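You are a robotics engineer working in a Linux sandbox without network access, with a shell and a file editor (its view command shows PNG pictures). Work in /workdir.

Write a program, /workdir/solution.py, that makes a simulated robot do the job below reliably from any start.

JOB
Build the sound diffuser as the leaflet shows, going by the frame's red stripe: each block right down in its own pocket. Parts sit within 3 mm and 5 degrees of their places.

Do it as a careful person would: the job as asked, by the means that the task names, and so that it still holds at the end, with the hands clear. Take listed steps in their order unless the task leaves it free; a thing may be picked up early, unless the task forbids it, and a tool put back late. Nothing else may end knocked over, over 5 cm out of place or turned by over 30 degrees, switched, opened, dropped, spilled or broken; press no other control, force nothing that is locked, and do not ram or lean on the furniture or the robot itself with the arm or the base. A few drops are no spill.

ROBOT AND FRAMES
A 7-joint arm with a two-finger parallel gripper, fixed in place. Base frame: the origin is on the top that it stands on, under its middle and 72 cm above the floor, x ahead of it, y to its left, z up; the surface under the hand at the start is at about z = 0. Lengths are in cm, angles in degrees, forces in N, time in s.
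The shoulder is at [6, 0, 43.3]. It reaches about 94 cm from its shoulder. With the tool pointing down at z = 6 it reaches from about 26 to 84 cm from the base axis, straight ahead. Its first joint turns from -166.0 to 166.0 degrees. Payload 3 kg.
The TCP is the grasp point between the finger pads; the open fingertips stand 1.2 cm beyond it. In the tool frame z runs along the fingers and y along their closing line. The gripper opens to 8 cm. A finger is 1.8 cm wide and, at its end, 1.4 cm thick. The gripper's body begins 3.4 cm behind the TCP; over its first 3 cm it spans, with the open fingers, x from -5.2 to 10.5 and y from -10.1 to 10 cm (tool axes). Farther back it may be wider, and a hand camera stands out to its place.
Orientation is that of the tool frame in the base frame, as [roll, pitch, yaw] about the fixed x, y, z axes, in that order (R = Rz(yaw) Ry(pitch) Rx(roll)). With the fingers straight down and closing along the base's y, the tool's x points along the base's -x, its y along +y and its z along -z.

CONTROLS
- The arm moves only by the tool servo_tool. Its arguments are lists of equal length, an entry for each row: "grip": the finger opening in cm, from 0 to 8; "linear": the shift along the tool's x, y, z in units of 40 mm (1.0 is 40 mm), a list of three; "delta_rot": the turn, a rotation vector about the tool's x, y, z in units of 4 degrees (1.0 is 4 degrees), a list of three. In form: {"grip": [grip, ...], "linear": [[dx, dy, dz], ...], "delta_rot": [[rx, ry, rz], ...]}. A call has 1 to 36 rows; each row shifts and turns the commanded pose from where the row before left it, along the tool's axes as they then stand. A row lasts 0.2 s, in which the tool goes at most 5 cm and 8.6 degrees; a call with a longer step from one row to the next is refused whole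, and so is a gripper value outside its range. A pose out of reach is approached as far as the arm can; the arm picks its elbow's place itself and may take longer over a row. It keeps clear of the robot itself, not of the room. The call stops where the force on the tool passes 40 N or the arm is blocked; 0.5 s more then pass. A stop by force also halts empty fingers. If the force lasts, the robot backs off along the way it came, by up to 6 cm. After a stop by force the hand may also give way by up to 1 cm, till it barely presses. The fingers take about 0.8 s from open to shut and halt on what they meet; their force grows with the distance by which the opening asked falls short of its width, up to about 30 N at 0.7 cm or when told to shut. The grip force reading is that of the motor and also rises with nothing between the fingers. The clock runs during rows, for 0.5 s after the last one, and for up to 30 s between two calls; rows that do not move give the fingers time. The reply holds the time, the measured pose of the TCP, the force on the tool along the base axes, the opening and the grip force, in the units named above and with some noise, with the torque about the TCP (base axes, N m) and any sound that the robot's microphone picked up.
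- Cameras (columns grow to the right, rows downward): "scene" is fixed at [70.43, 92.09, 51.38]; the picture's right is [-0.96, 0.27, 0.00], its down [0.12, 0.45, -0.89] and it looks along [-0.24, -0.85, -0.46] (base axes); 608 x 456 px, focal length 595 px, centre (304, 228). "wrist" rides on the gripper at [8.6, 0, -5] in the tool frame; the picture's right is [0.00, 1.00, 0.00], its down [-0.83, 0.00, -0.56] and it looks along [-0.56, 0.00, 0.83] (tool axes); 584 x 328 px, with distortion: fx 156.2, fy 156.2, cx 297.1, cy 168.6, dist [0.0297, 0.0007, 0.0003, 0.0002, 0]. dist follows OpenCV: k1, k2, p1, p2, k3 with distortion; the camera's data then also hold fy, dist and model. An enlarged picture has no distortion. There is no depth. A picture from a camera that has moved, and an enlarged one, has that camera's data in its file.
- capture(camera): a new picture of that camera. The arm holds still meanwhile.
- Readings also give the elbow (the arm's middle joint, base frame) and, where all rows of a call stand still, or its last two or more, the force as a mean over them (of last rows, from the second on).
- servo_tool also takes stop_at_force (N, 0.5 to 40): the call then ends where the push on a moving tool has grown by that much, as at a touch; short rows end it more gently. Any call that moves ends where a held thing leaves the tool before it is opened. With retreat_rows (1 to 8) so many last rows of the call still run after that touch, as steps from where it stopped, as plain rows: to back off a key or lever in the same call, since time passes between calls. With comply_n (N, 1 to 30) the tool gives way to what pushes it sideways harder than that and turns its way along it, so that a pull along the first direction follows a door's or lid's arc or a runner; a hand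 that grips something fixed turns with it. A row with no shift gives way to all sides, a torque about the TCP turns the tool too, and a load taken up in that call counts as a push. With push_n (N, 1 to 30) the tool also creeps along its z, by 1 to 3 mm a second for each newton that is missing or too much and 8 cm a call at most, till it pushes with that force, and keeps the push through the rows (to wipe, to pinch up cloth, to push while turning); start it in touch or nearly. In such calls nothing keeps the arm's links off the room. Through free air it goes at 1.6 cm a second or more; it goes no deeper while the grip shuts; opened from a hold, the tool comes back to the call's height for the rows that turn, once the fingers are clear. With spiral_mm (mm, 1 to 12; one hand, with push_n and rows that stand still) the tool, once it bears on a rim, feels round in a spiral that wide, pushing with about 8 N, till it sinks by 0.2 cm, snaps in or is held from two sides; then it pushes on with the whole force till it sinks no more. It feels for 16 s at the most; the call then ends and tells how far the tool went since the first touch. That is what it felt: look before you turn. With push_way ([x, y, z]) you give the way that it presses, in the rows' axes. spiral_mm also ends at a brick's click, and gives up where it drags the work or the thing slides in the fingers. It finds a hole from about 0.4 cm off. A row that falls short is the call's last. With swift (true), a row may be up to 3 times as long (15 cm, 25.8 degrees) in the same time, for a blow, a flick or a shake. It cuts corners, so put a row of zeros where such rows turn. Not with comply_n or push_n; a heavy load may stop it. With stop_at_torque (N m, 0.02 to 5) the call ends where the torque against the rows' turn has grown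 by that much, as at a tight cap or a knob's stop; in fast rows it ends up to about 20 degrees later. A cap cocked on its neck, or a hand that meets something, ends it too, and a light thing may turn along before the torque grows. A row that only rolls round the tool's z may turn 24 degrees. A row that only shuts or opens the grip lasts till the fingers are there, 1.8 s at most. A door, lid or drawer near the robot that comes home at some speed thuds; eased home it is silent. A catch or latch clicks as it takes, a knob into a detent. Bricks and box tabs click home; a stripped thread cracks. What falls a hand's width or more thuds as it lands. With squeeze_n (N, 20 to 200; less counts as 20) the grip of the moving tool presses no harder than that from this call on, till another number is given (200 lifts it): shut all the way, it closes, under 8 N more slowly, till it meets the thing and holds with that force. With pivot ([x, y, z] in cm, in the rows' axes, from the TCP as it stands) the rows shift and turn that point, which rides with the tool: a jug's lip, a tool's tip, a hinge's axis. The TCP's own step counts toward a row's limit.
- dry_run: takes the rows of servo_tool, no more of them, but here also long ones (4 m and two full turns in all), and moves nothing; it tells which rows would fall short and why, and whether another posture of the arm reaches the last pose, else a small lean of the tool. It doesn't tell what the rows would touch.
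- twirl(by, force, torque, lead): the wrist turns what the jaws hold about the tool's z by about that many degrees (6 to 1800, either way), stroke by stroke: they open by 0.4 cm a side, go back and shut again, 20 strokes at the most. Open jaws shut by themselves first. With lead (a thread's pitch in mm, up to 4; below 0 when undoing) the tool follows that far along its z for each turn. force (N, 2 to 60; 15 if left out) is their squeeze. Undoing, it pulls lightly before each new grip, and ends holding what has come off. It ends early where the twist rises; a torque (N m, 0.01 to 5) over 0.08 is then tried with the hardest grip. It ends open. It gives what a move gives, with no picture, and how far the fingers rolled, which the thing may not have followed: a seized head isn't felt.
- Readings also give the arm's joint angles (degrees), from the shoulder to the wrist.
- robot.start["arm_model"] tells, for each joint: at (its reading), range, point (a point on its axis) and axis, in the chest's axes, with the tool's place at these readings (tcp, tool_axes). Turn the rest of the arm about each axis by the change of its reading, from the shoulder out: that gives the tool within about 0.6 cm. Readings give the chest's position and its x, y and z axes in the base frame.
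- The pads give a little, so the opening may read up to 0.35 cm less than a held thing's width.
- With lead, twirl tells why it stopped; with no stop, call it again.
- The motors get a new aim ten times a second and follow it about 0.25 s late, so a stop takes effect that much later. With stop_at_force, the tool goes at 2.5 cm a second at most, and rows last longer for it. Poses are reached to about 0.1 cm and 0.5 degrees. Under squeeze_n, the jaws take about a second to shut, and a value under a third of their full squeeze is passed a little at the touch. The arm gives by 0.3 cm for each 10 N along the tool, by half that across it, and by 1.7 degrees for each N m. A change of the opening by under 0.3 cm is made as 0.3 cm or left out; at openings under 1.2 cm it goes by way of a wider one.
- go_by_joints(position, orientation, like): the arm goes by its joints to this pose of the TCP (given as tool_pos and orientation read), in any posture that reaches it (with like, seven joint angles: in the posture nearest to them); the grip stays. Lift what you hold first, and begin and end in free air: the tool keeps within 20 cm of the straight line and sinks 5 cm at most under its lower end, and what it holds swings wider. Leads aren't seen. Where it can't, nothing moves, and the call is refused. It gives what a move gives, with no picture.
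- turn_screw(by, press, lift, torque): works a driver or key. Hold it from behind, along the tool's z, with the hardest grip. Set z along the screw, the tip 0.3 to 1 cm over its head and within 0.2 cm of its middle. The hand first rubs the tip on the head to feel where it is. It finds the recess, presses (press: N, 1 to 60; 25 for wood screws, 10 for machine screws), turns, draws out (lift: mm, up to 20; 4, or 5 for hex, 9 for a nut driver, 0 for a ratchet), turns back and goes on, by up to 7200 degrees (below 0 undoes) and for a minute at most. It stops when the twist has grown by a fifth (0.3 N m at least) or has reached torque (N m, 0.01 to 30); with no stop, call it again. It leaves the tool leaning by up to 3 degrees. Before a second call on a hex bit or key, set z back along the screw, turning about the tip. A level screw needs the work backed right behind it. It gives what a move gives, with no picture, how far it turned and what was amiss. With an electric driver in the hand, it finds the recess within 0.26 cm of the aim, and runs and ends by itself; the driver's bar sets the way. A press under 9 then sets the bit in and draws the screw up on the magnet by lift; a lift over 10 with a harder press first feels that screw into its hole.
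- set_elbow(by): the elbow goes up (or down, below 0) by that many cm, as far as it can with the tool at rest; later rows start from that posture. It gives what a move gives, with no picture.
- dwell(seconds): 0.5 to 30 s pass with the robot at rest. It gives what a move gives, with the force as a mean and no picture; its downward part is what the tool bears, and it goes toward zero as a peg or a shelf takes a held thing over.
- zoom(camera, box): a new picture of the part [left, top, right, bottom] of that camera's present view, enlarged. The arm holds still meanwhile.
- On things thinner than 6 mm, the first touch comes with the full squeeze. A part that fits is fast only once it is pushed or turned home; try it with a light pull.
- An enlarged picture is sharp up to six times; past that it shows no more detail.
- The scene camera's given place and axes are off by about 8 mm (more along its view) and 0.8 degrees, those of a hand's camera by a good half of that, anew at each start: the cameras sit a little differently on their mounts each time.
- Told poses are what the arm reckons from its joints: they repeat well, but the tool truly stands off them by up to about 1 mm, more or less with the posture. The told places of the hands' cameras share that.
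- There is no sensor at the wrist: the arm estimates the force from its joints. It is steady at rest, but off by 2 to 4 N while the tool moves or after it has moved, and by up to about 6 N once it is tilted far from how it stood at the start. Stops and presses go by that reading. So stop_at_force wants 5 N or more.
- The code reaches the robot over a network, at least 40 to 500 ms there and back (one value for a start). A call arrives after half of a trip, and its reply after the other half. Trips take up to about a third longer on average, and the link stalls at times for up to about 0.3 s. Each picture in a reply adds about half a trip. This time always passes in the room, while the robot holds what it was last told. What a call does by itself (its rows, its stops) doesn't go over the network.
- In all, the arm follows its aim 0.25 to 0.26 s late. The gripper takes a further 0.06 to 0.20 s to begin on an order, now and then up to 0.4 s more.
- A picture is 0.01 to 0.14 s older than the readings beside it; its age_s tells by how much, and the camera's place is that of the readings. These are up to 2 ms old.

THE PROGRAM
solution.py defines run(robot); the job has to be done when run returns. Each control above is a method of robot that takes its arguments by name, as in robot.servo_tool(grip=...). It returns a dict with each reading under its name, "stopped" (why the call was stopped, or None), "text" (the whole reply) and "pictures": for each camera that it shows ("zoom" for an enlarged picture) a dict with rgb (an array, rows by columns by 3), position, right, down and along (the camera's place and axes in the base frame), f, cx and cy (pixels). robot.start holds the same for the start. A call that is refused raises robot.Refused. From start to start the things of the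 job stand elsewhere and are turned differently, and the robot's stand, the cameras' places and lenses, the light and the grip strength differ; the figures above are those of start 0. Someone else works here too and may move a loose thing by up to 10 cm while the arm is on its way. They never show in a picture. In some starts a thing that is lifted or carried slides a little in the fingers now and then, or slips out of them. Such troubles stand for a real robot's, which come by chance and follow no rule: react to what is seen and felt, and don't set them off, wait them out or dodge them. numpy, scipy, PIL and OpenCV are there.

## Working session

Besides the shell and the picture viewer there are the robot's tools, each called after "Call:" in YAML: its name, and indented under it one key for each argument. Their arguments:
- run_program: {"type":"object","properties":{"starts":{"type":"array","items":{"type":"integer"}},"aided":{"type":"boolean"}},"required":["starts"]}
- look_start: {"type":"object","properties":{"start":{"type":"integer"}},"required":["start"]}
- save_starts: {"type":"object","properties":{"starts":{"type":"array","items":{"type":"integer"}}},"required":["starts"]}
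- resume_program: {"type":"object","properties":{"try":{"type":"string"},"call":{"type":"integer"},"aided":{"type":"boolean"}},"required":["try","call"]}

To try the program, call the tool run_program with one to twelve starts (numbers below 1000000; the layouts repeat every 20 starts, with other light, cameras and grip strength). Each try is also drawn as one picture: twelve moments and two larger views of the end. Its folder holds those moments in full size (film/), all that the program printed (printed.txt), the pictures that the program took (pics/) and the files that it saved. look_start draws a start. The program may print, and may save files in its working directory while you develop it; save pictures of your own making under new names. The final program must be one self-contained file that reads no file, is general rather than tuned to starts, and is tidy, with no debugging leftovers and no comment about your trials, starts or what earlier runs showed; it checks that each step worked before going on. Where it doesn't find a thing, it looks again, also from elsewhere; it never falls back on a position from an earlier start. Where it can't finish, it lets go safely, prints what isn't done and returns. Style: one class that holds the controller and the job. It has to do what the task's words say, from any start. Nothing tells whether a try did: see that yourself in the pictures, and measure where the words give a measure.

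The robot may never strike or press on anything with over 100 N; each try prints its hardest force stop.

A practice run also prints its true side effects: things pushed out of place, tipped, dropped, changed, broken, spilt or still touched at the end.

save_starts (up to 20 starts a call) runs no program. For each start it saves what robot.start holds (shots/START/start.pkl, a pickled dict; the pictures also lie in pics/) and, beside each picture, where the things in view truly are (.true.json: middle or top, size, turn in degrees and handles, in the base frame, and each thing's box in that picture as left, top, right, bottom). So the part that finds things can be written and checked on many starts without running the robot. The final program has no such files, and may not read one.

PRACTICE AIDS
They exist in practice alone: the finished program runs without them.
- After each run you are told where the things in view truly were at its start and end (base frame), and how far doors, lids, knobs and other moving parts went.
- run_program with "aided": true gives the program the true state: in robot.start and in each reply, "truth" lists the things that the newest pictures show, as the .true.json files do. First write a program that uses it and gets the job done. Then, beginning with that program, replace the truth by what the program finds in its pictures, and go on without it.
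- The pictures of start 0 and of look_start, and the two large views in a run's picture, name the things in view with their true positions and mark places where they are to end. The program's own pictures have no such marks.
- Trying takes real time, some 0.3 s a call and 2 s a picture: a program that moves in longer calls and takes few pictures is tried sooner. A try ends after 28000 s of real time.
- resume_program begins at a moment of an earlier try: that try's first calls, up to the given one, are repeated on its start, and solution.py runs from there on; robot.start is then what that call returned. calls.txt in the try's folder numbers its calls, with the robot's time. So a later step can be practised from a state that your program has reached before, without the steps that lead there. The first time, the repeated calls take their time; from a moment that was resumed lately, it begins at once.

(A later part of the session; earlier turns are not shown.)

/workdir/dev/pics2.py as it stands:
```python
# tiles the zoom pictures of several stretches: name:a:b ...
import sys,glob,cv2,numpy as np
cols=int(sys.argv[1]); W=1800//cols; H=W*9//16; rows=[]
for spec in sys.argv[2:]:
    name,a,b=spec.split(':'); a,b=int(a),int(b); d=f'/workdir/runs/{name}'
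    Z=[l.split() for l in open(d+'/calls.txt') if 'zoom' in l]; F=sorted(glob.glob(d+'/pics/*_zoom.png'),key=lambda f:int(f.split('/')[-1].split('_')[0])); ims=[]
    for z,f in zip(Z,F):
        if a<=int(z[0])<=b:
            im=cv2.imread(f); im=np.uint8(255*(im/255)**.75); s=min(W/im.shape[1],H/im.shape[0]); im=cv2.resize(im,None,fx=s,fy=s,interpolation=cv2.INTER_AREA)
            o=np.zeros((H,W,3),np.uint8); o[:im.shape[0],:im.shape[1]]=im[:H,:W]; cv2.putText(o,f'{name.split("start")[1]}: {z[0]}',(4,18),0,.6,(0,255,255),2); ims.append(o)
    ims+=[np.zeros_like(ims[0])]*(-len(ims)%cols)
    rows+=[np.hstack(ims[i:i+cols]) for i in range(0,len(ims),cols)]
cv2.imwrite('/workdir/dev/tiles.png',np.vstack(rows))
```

View /workdir/dev/tilesA.png

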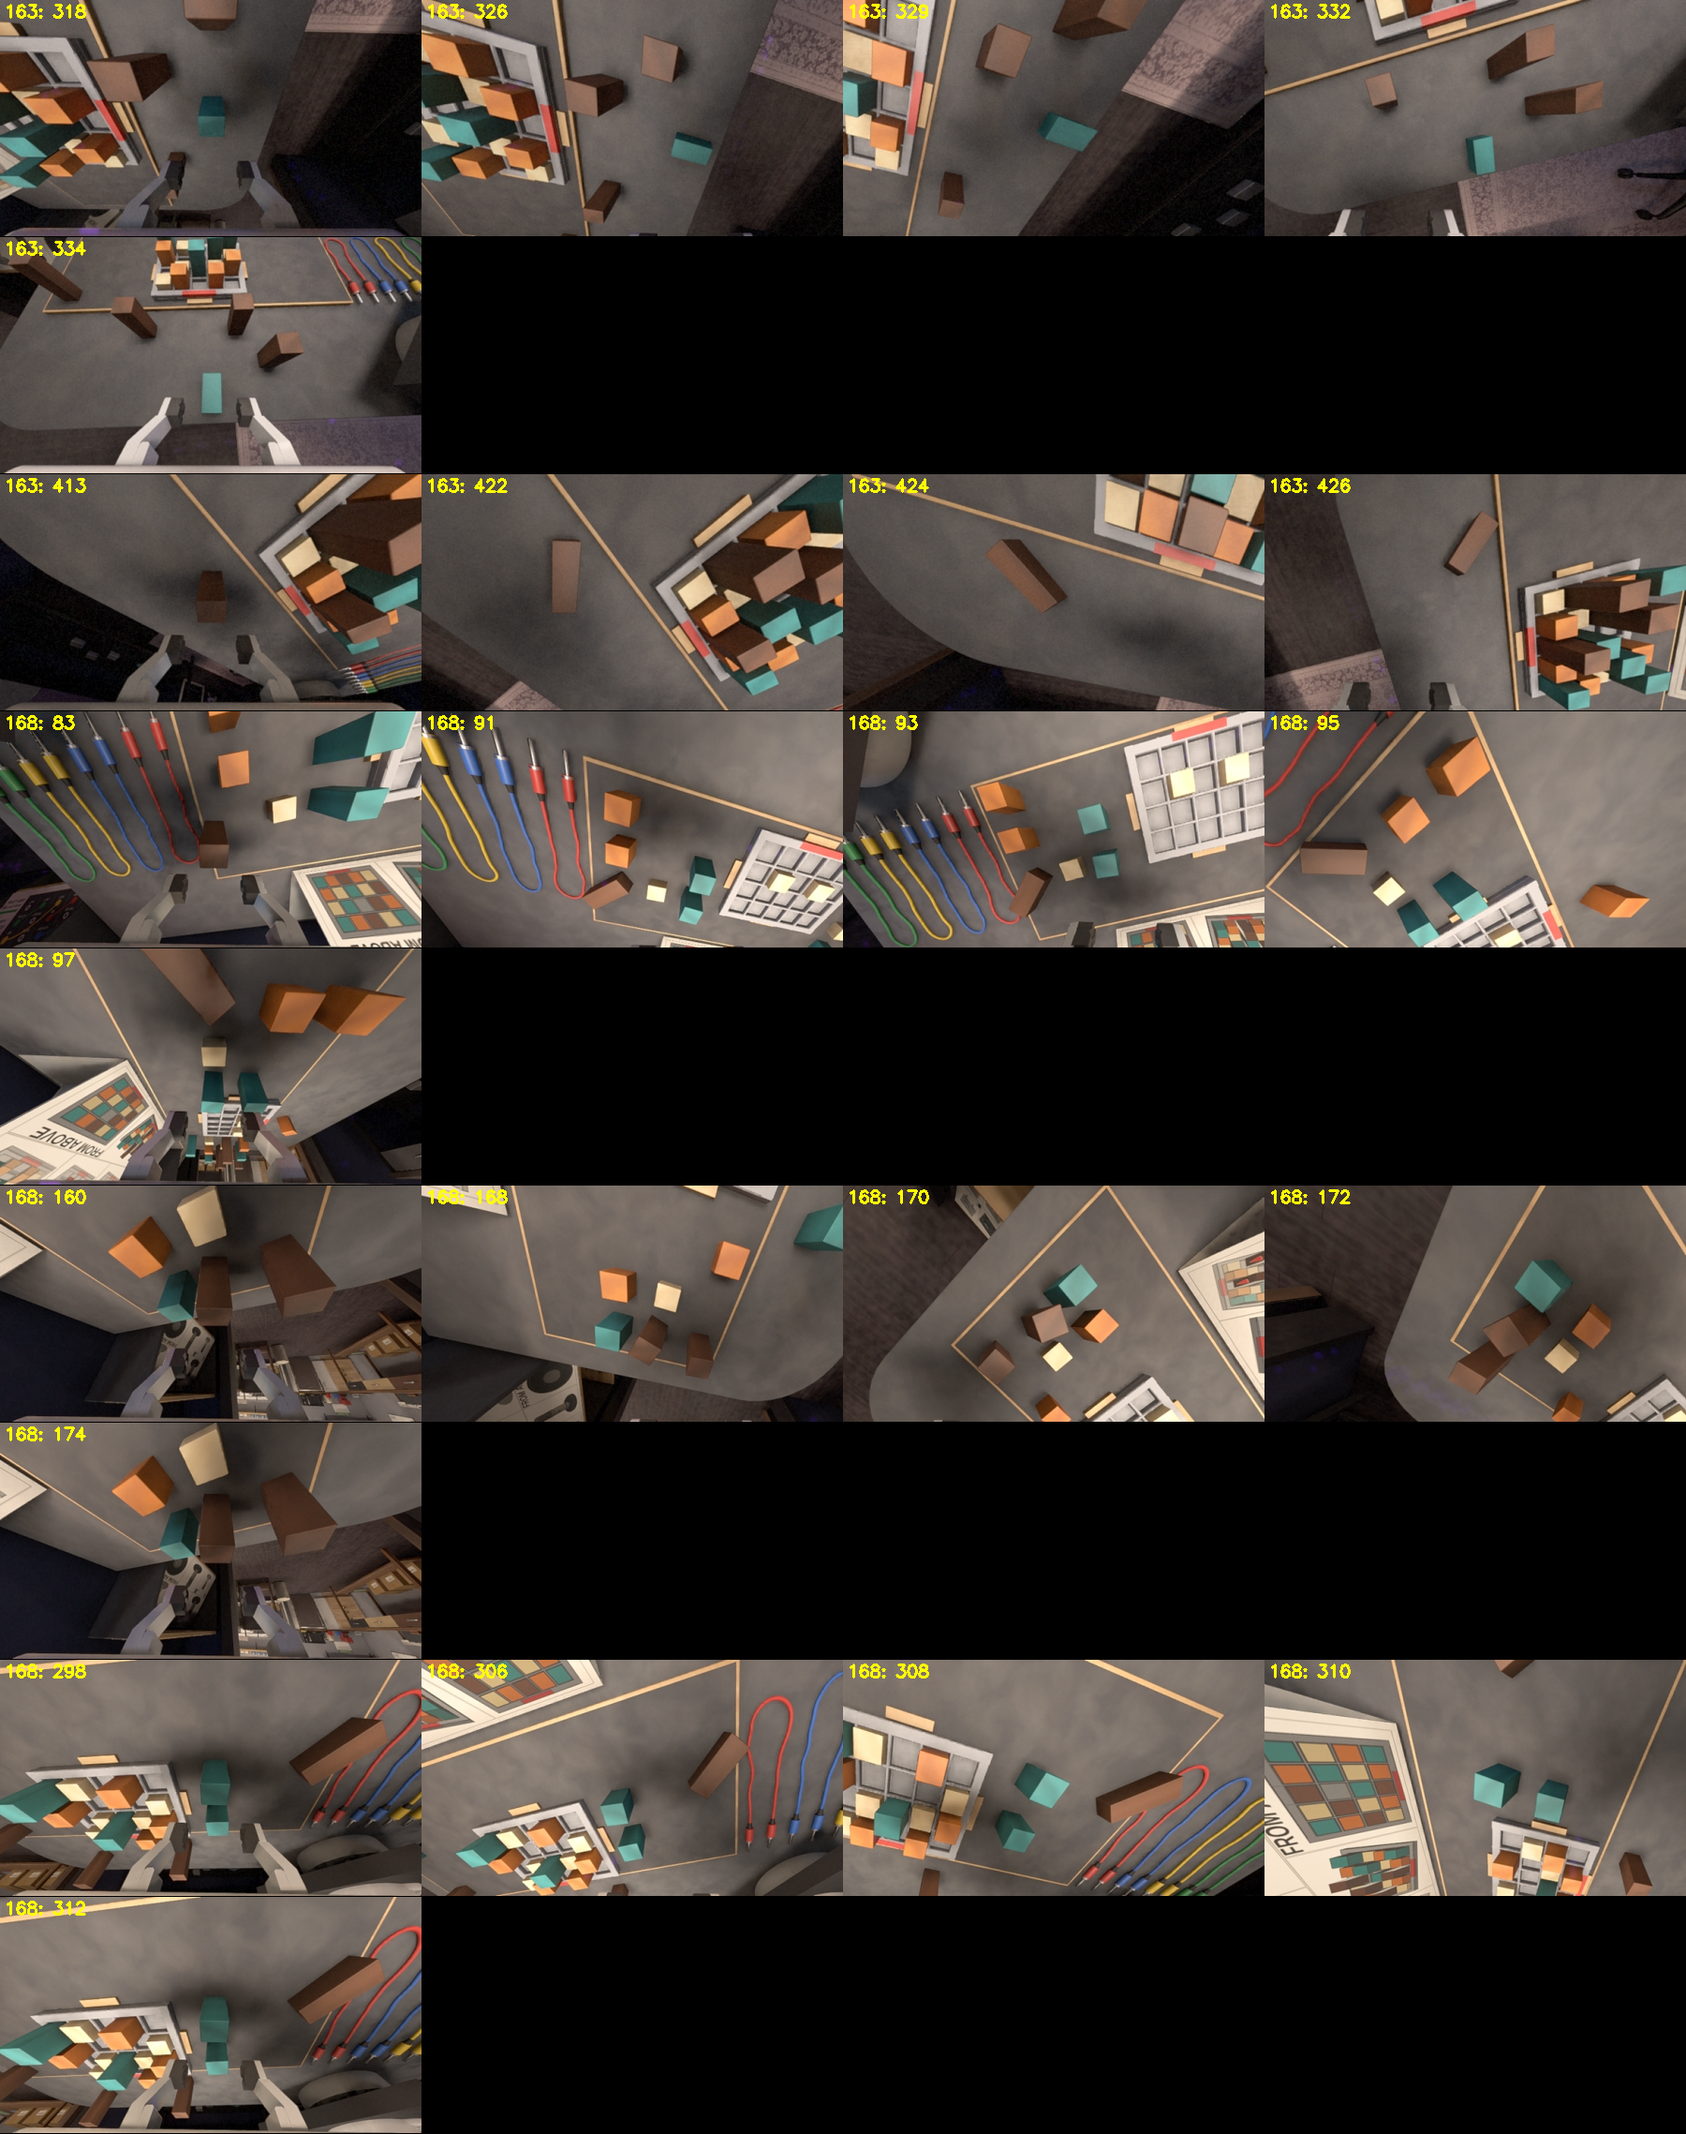

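View /workdir/dev/tilesB.png

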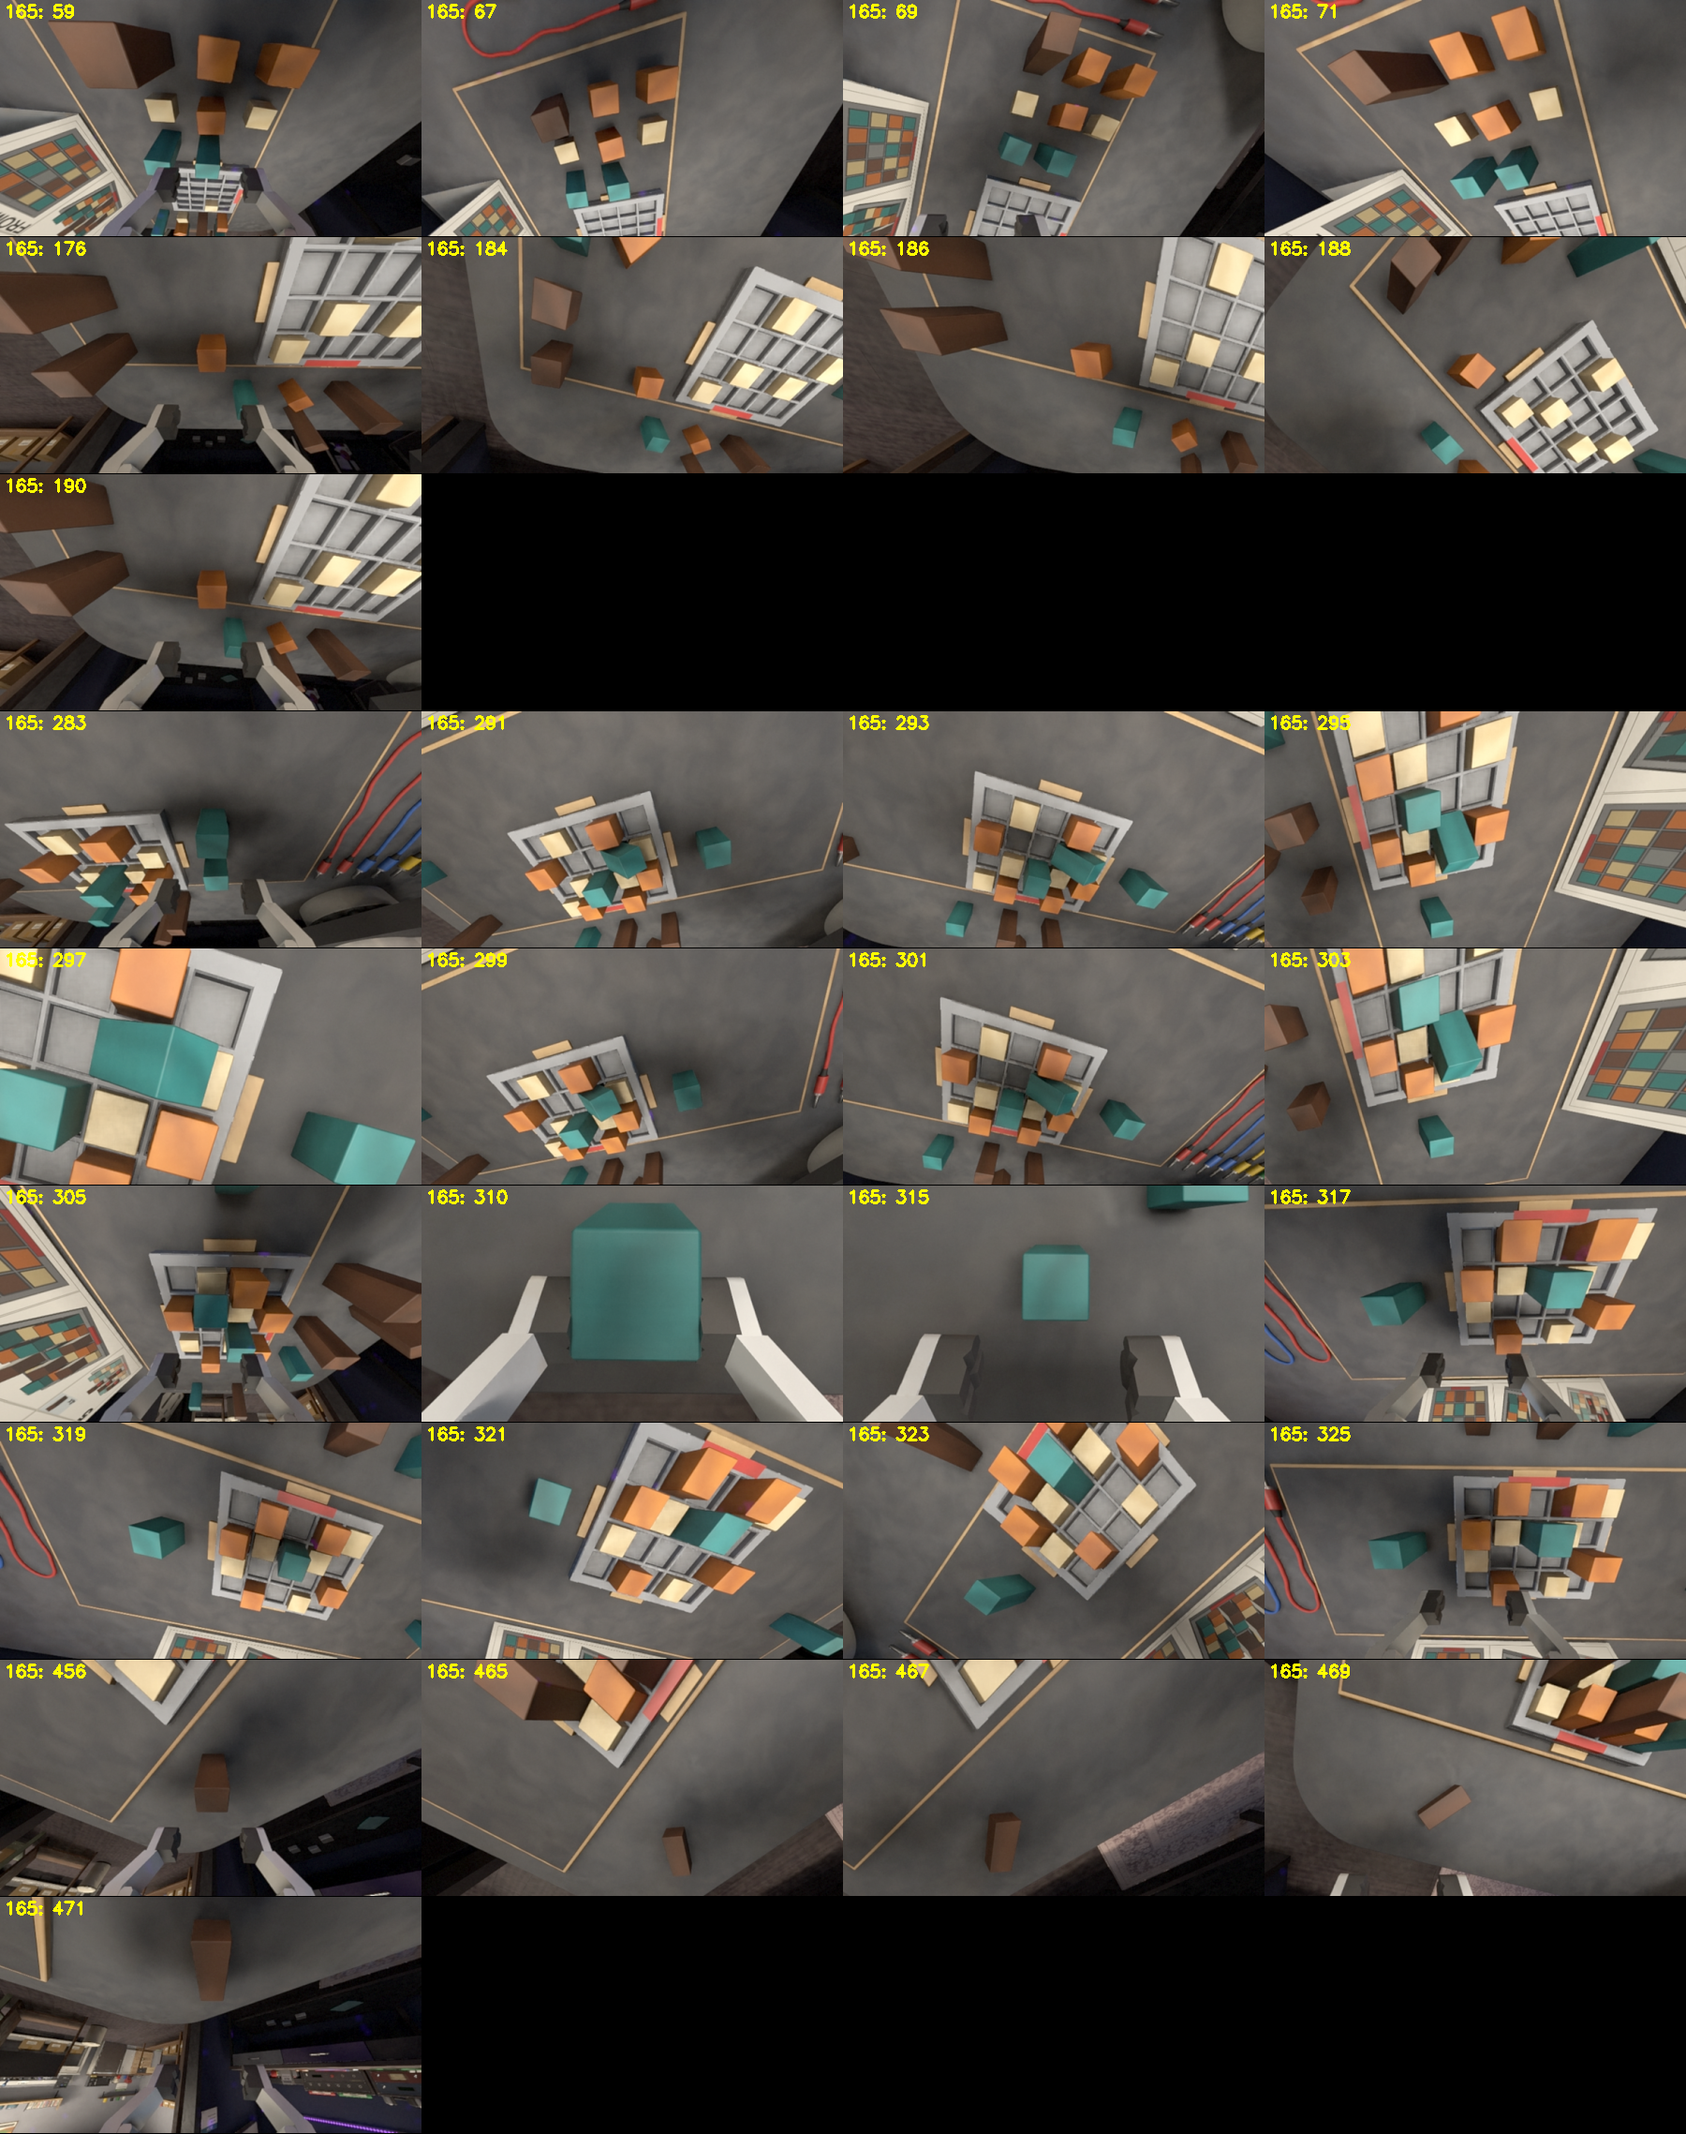

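View /workdir/dev/tilesC.png

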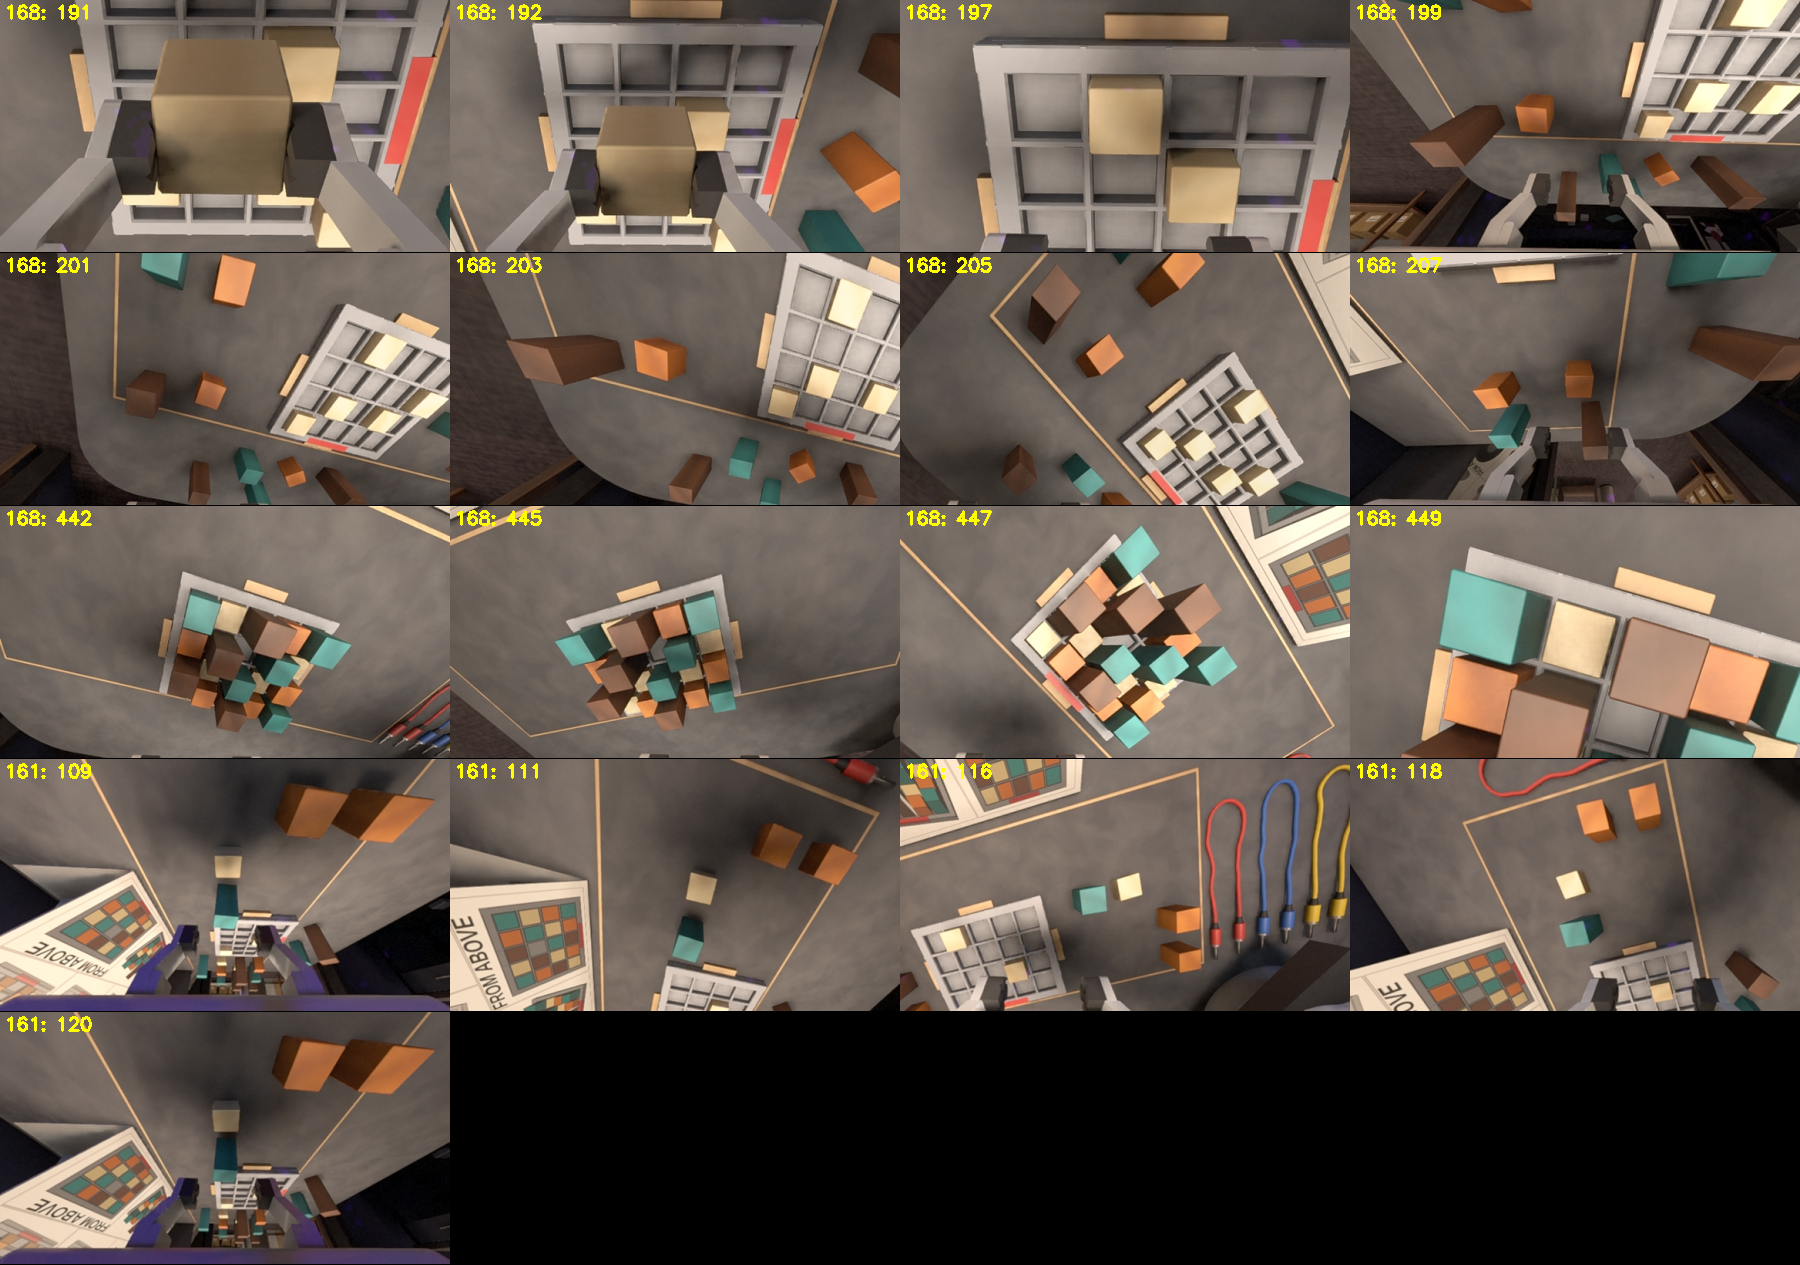

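```bash
cd /workdir/dev; python pics2.py 5 036_start165:325:502; cp tiles.png tilesA.png; ls ../runs/036_start165/film
```

```text
00_0s.png
01_44s.png
02_89s.png
03_114s.png
04_167s.png
05_242s.png
06_346s.png
07_488s.png
08_677s.png
09_795s.png
10_932s.png
11_1083s.png
```

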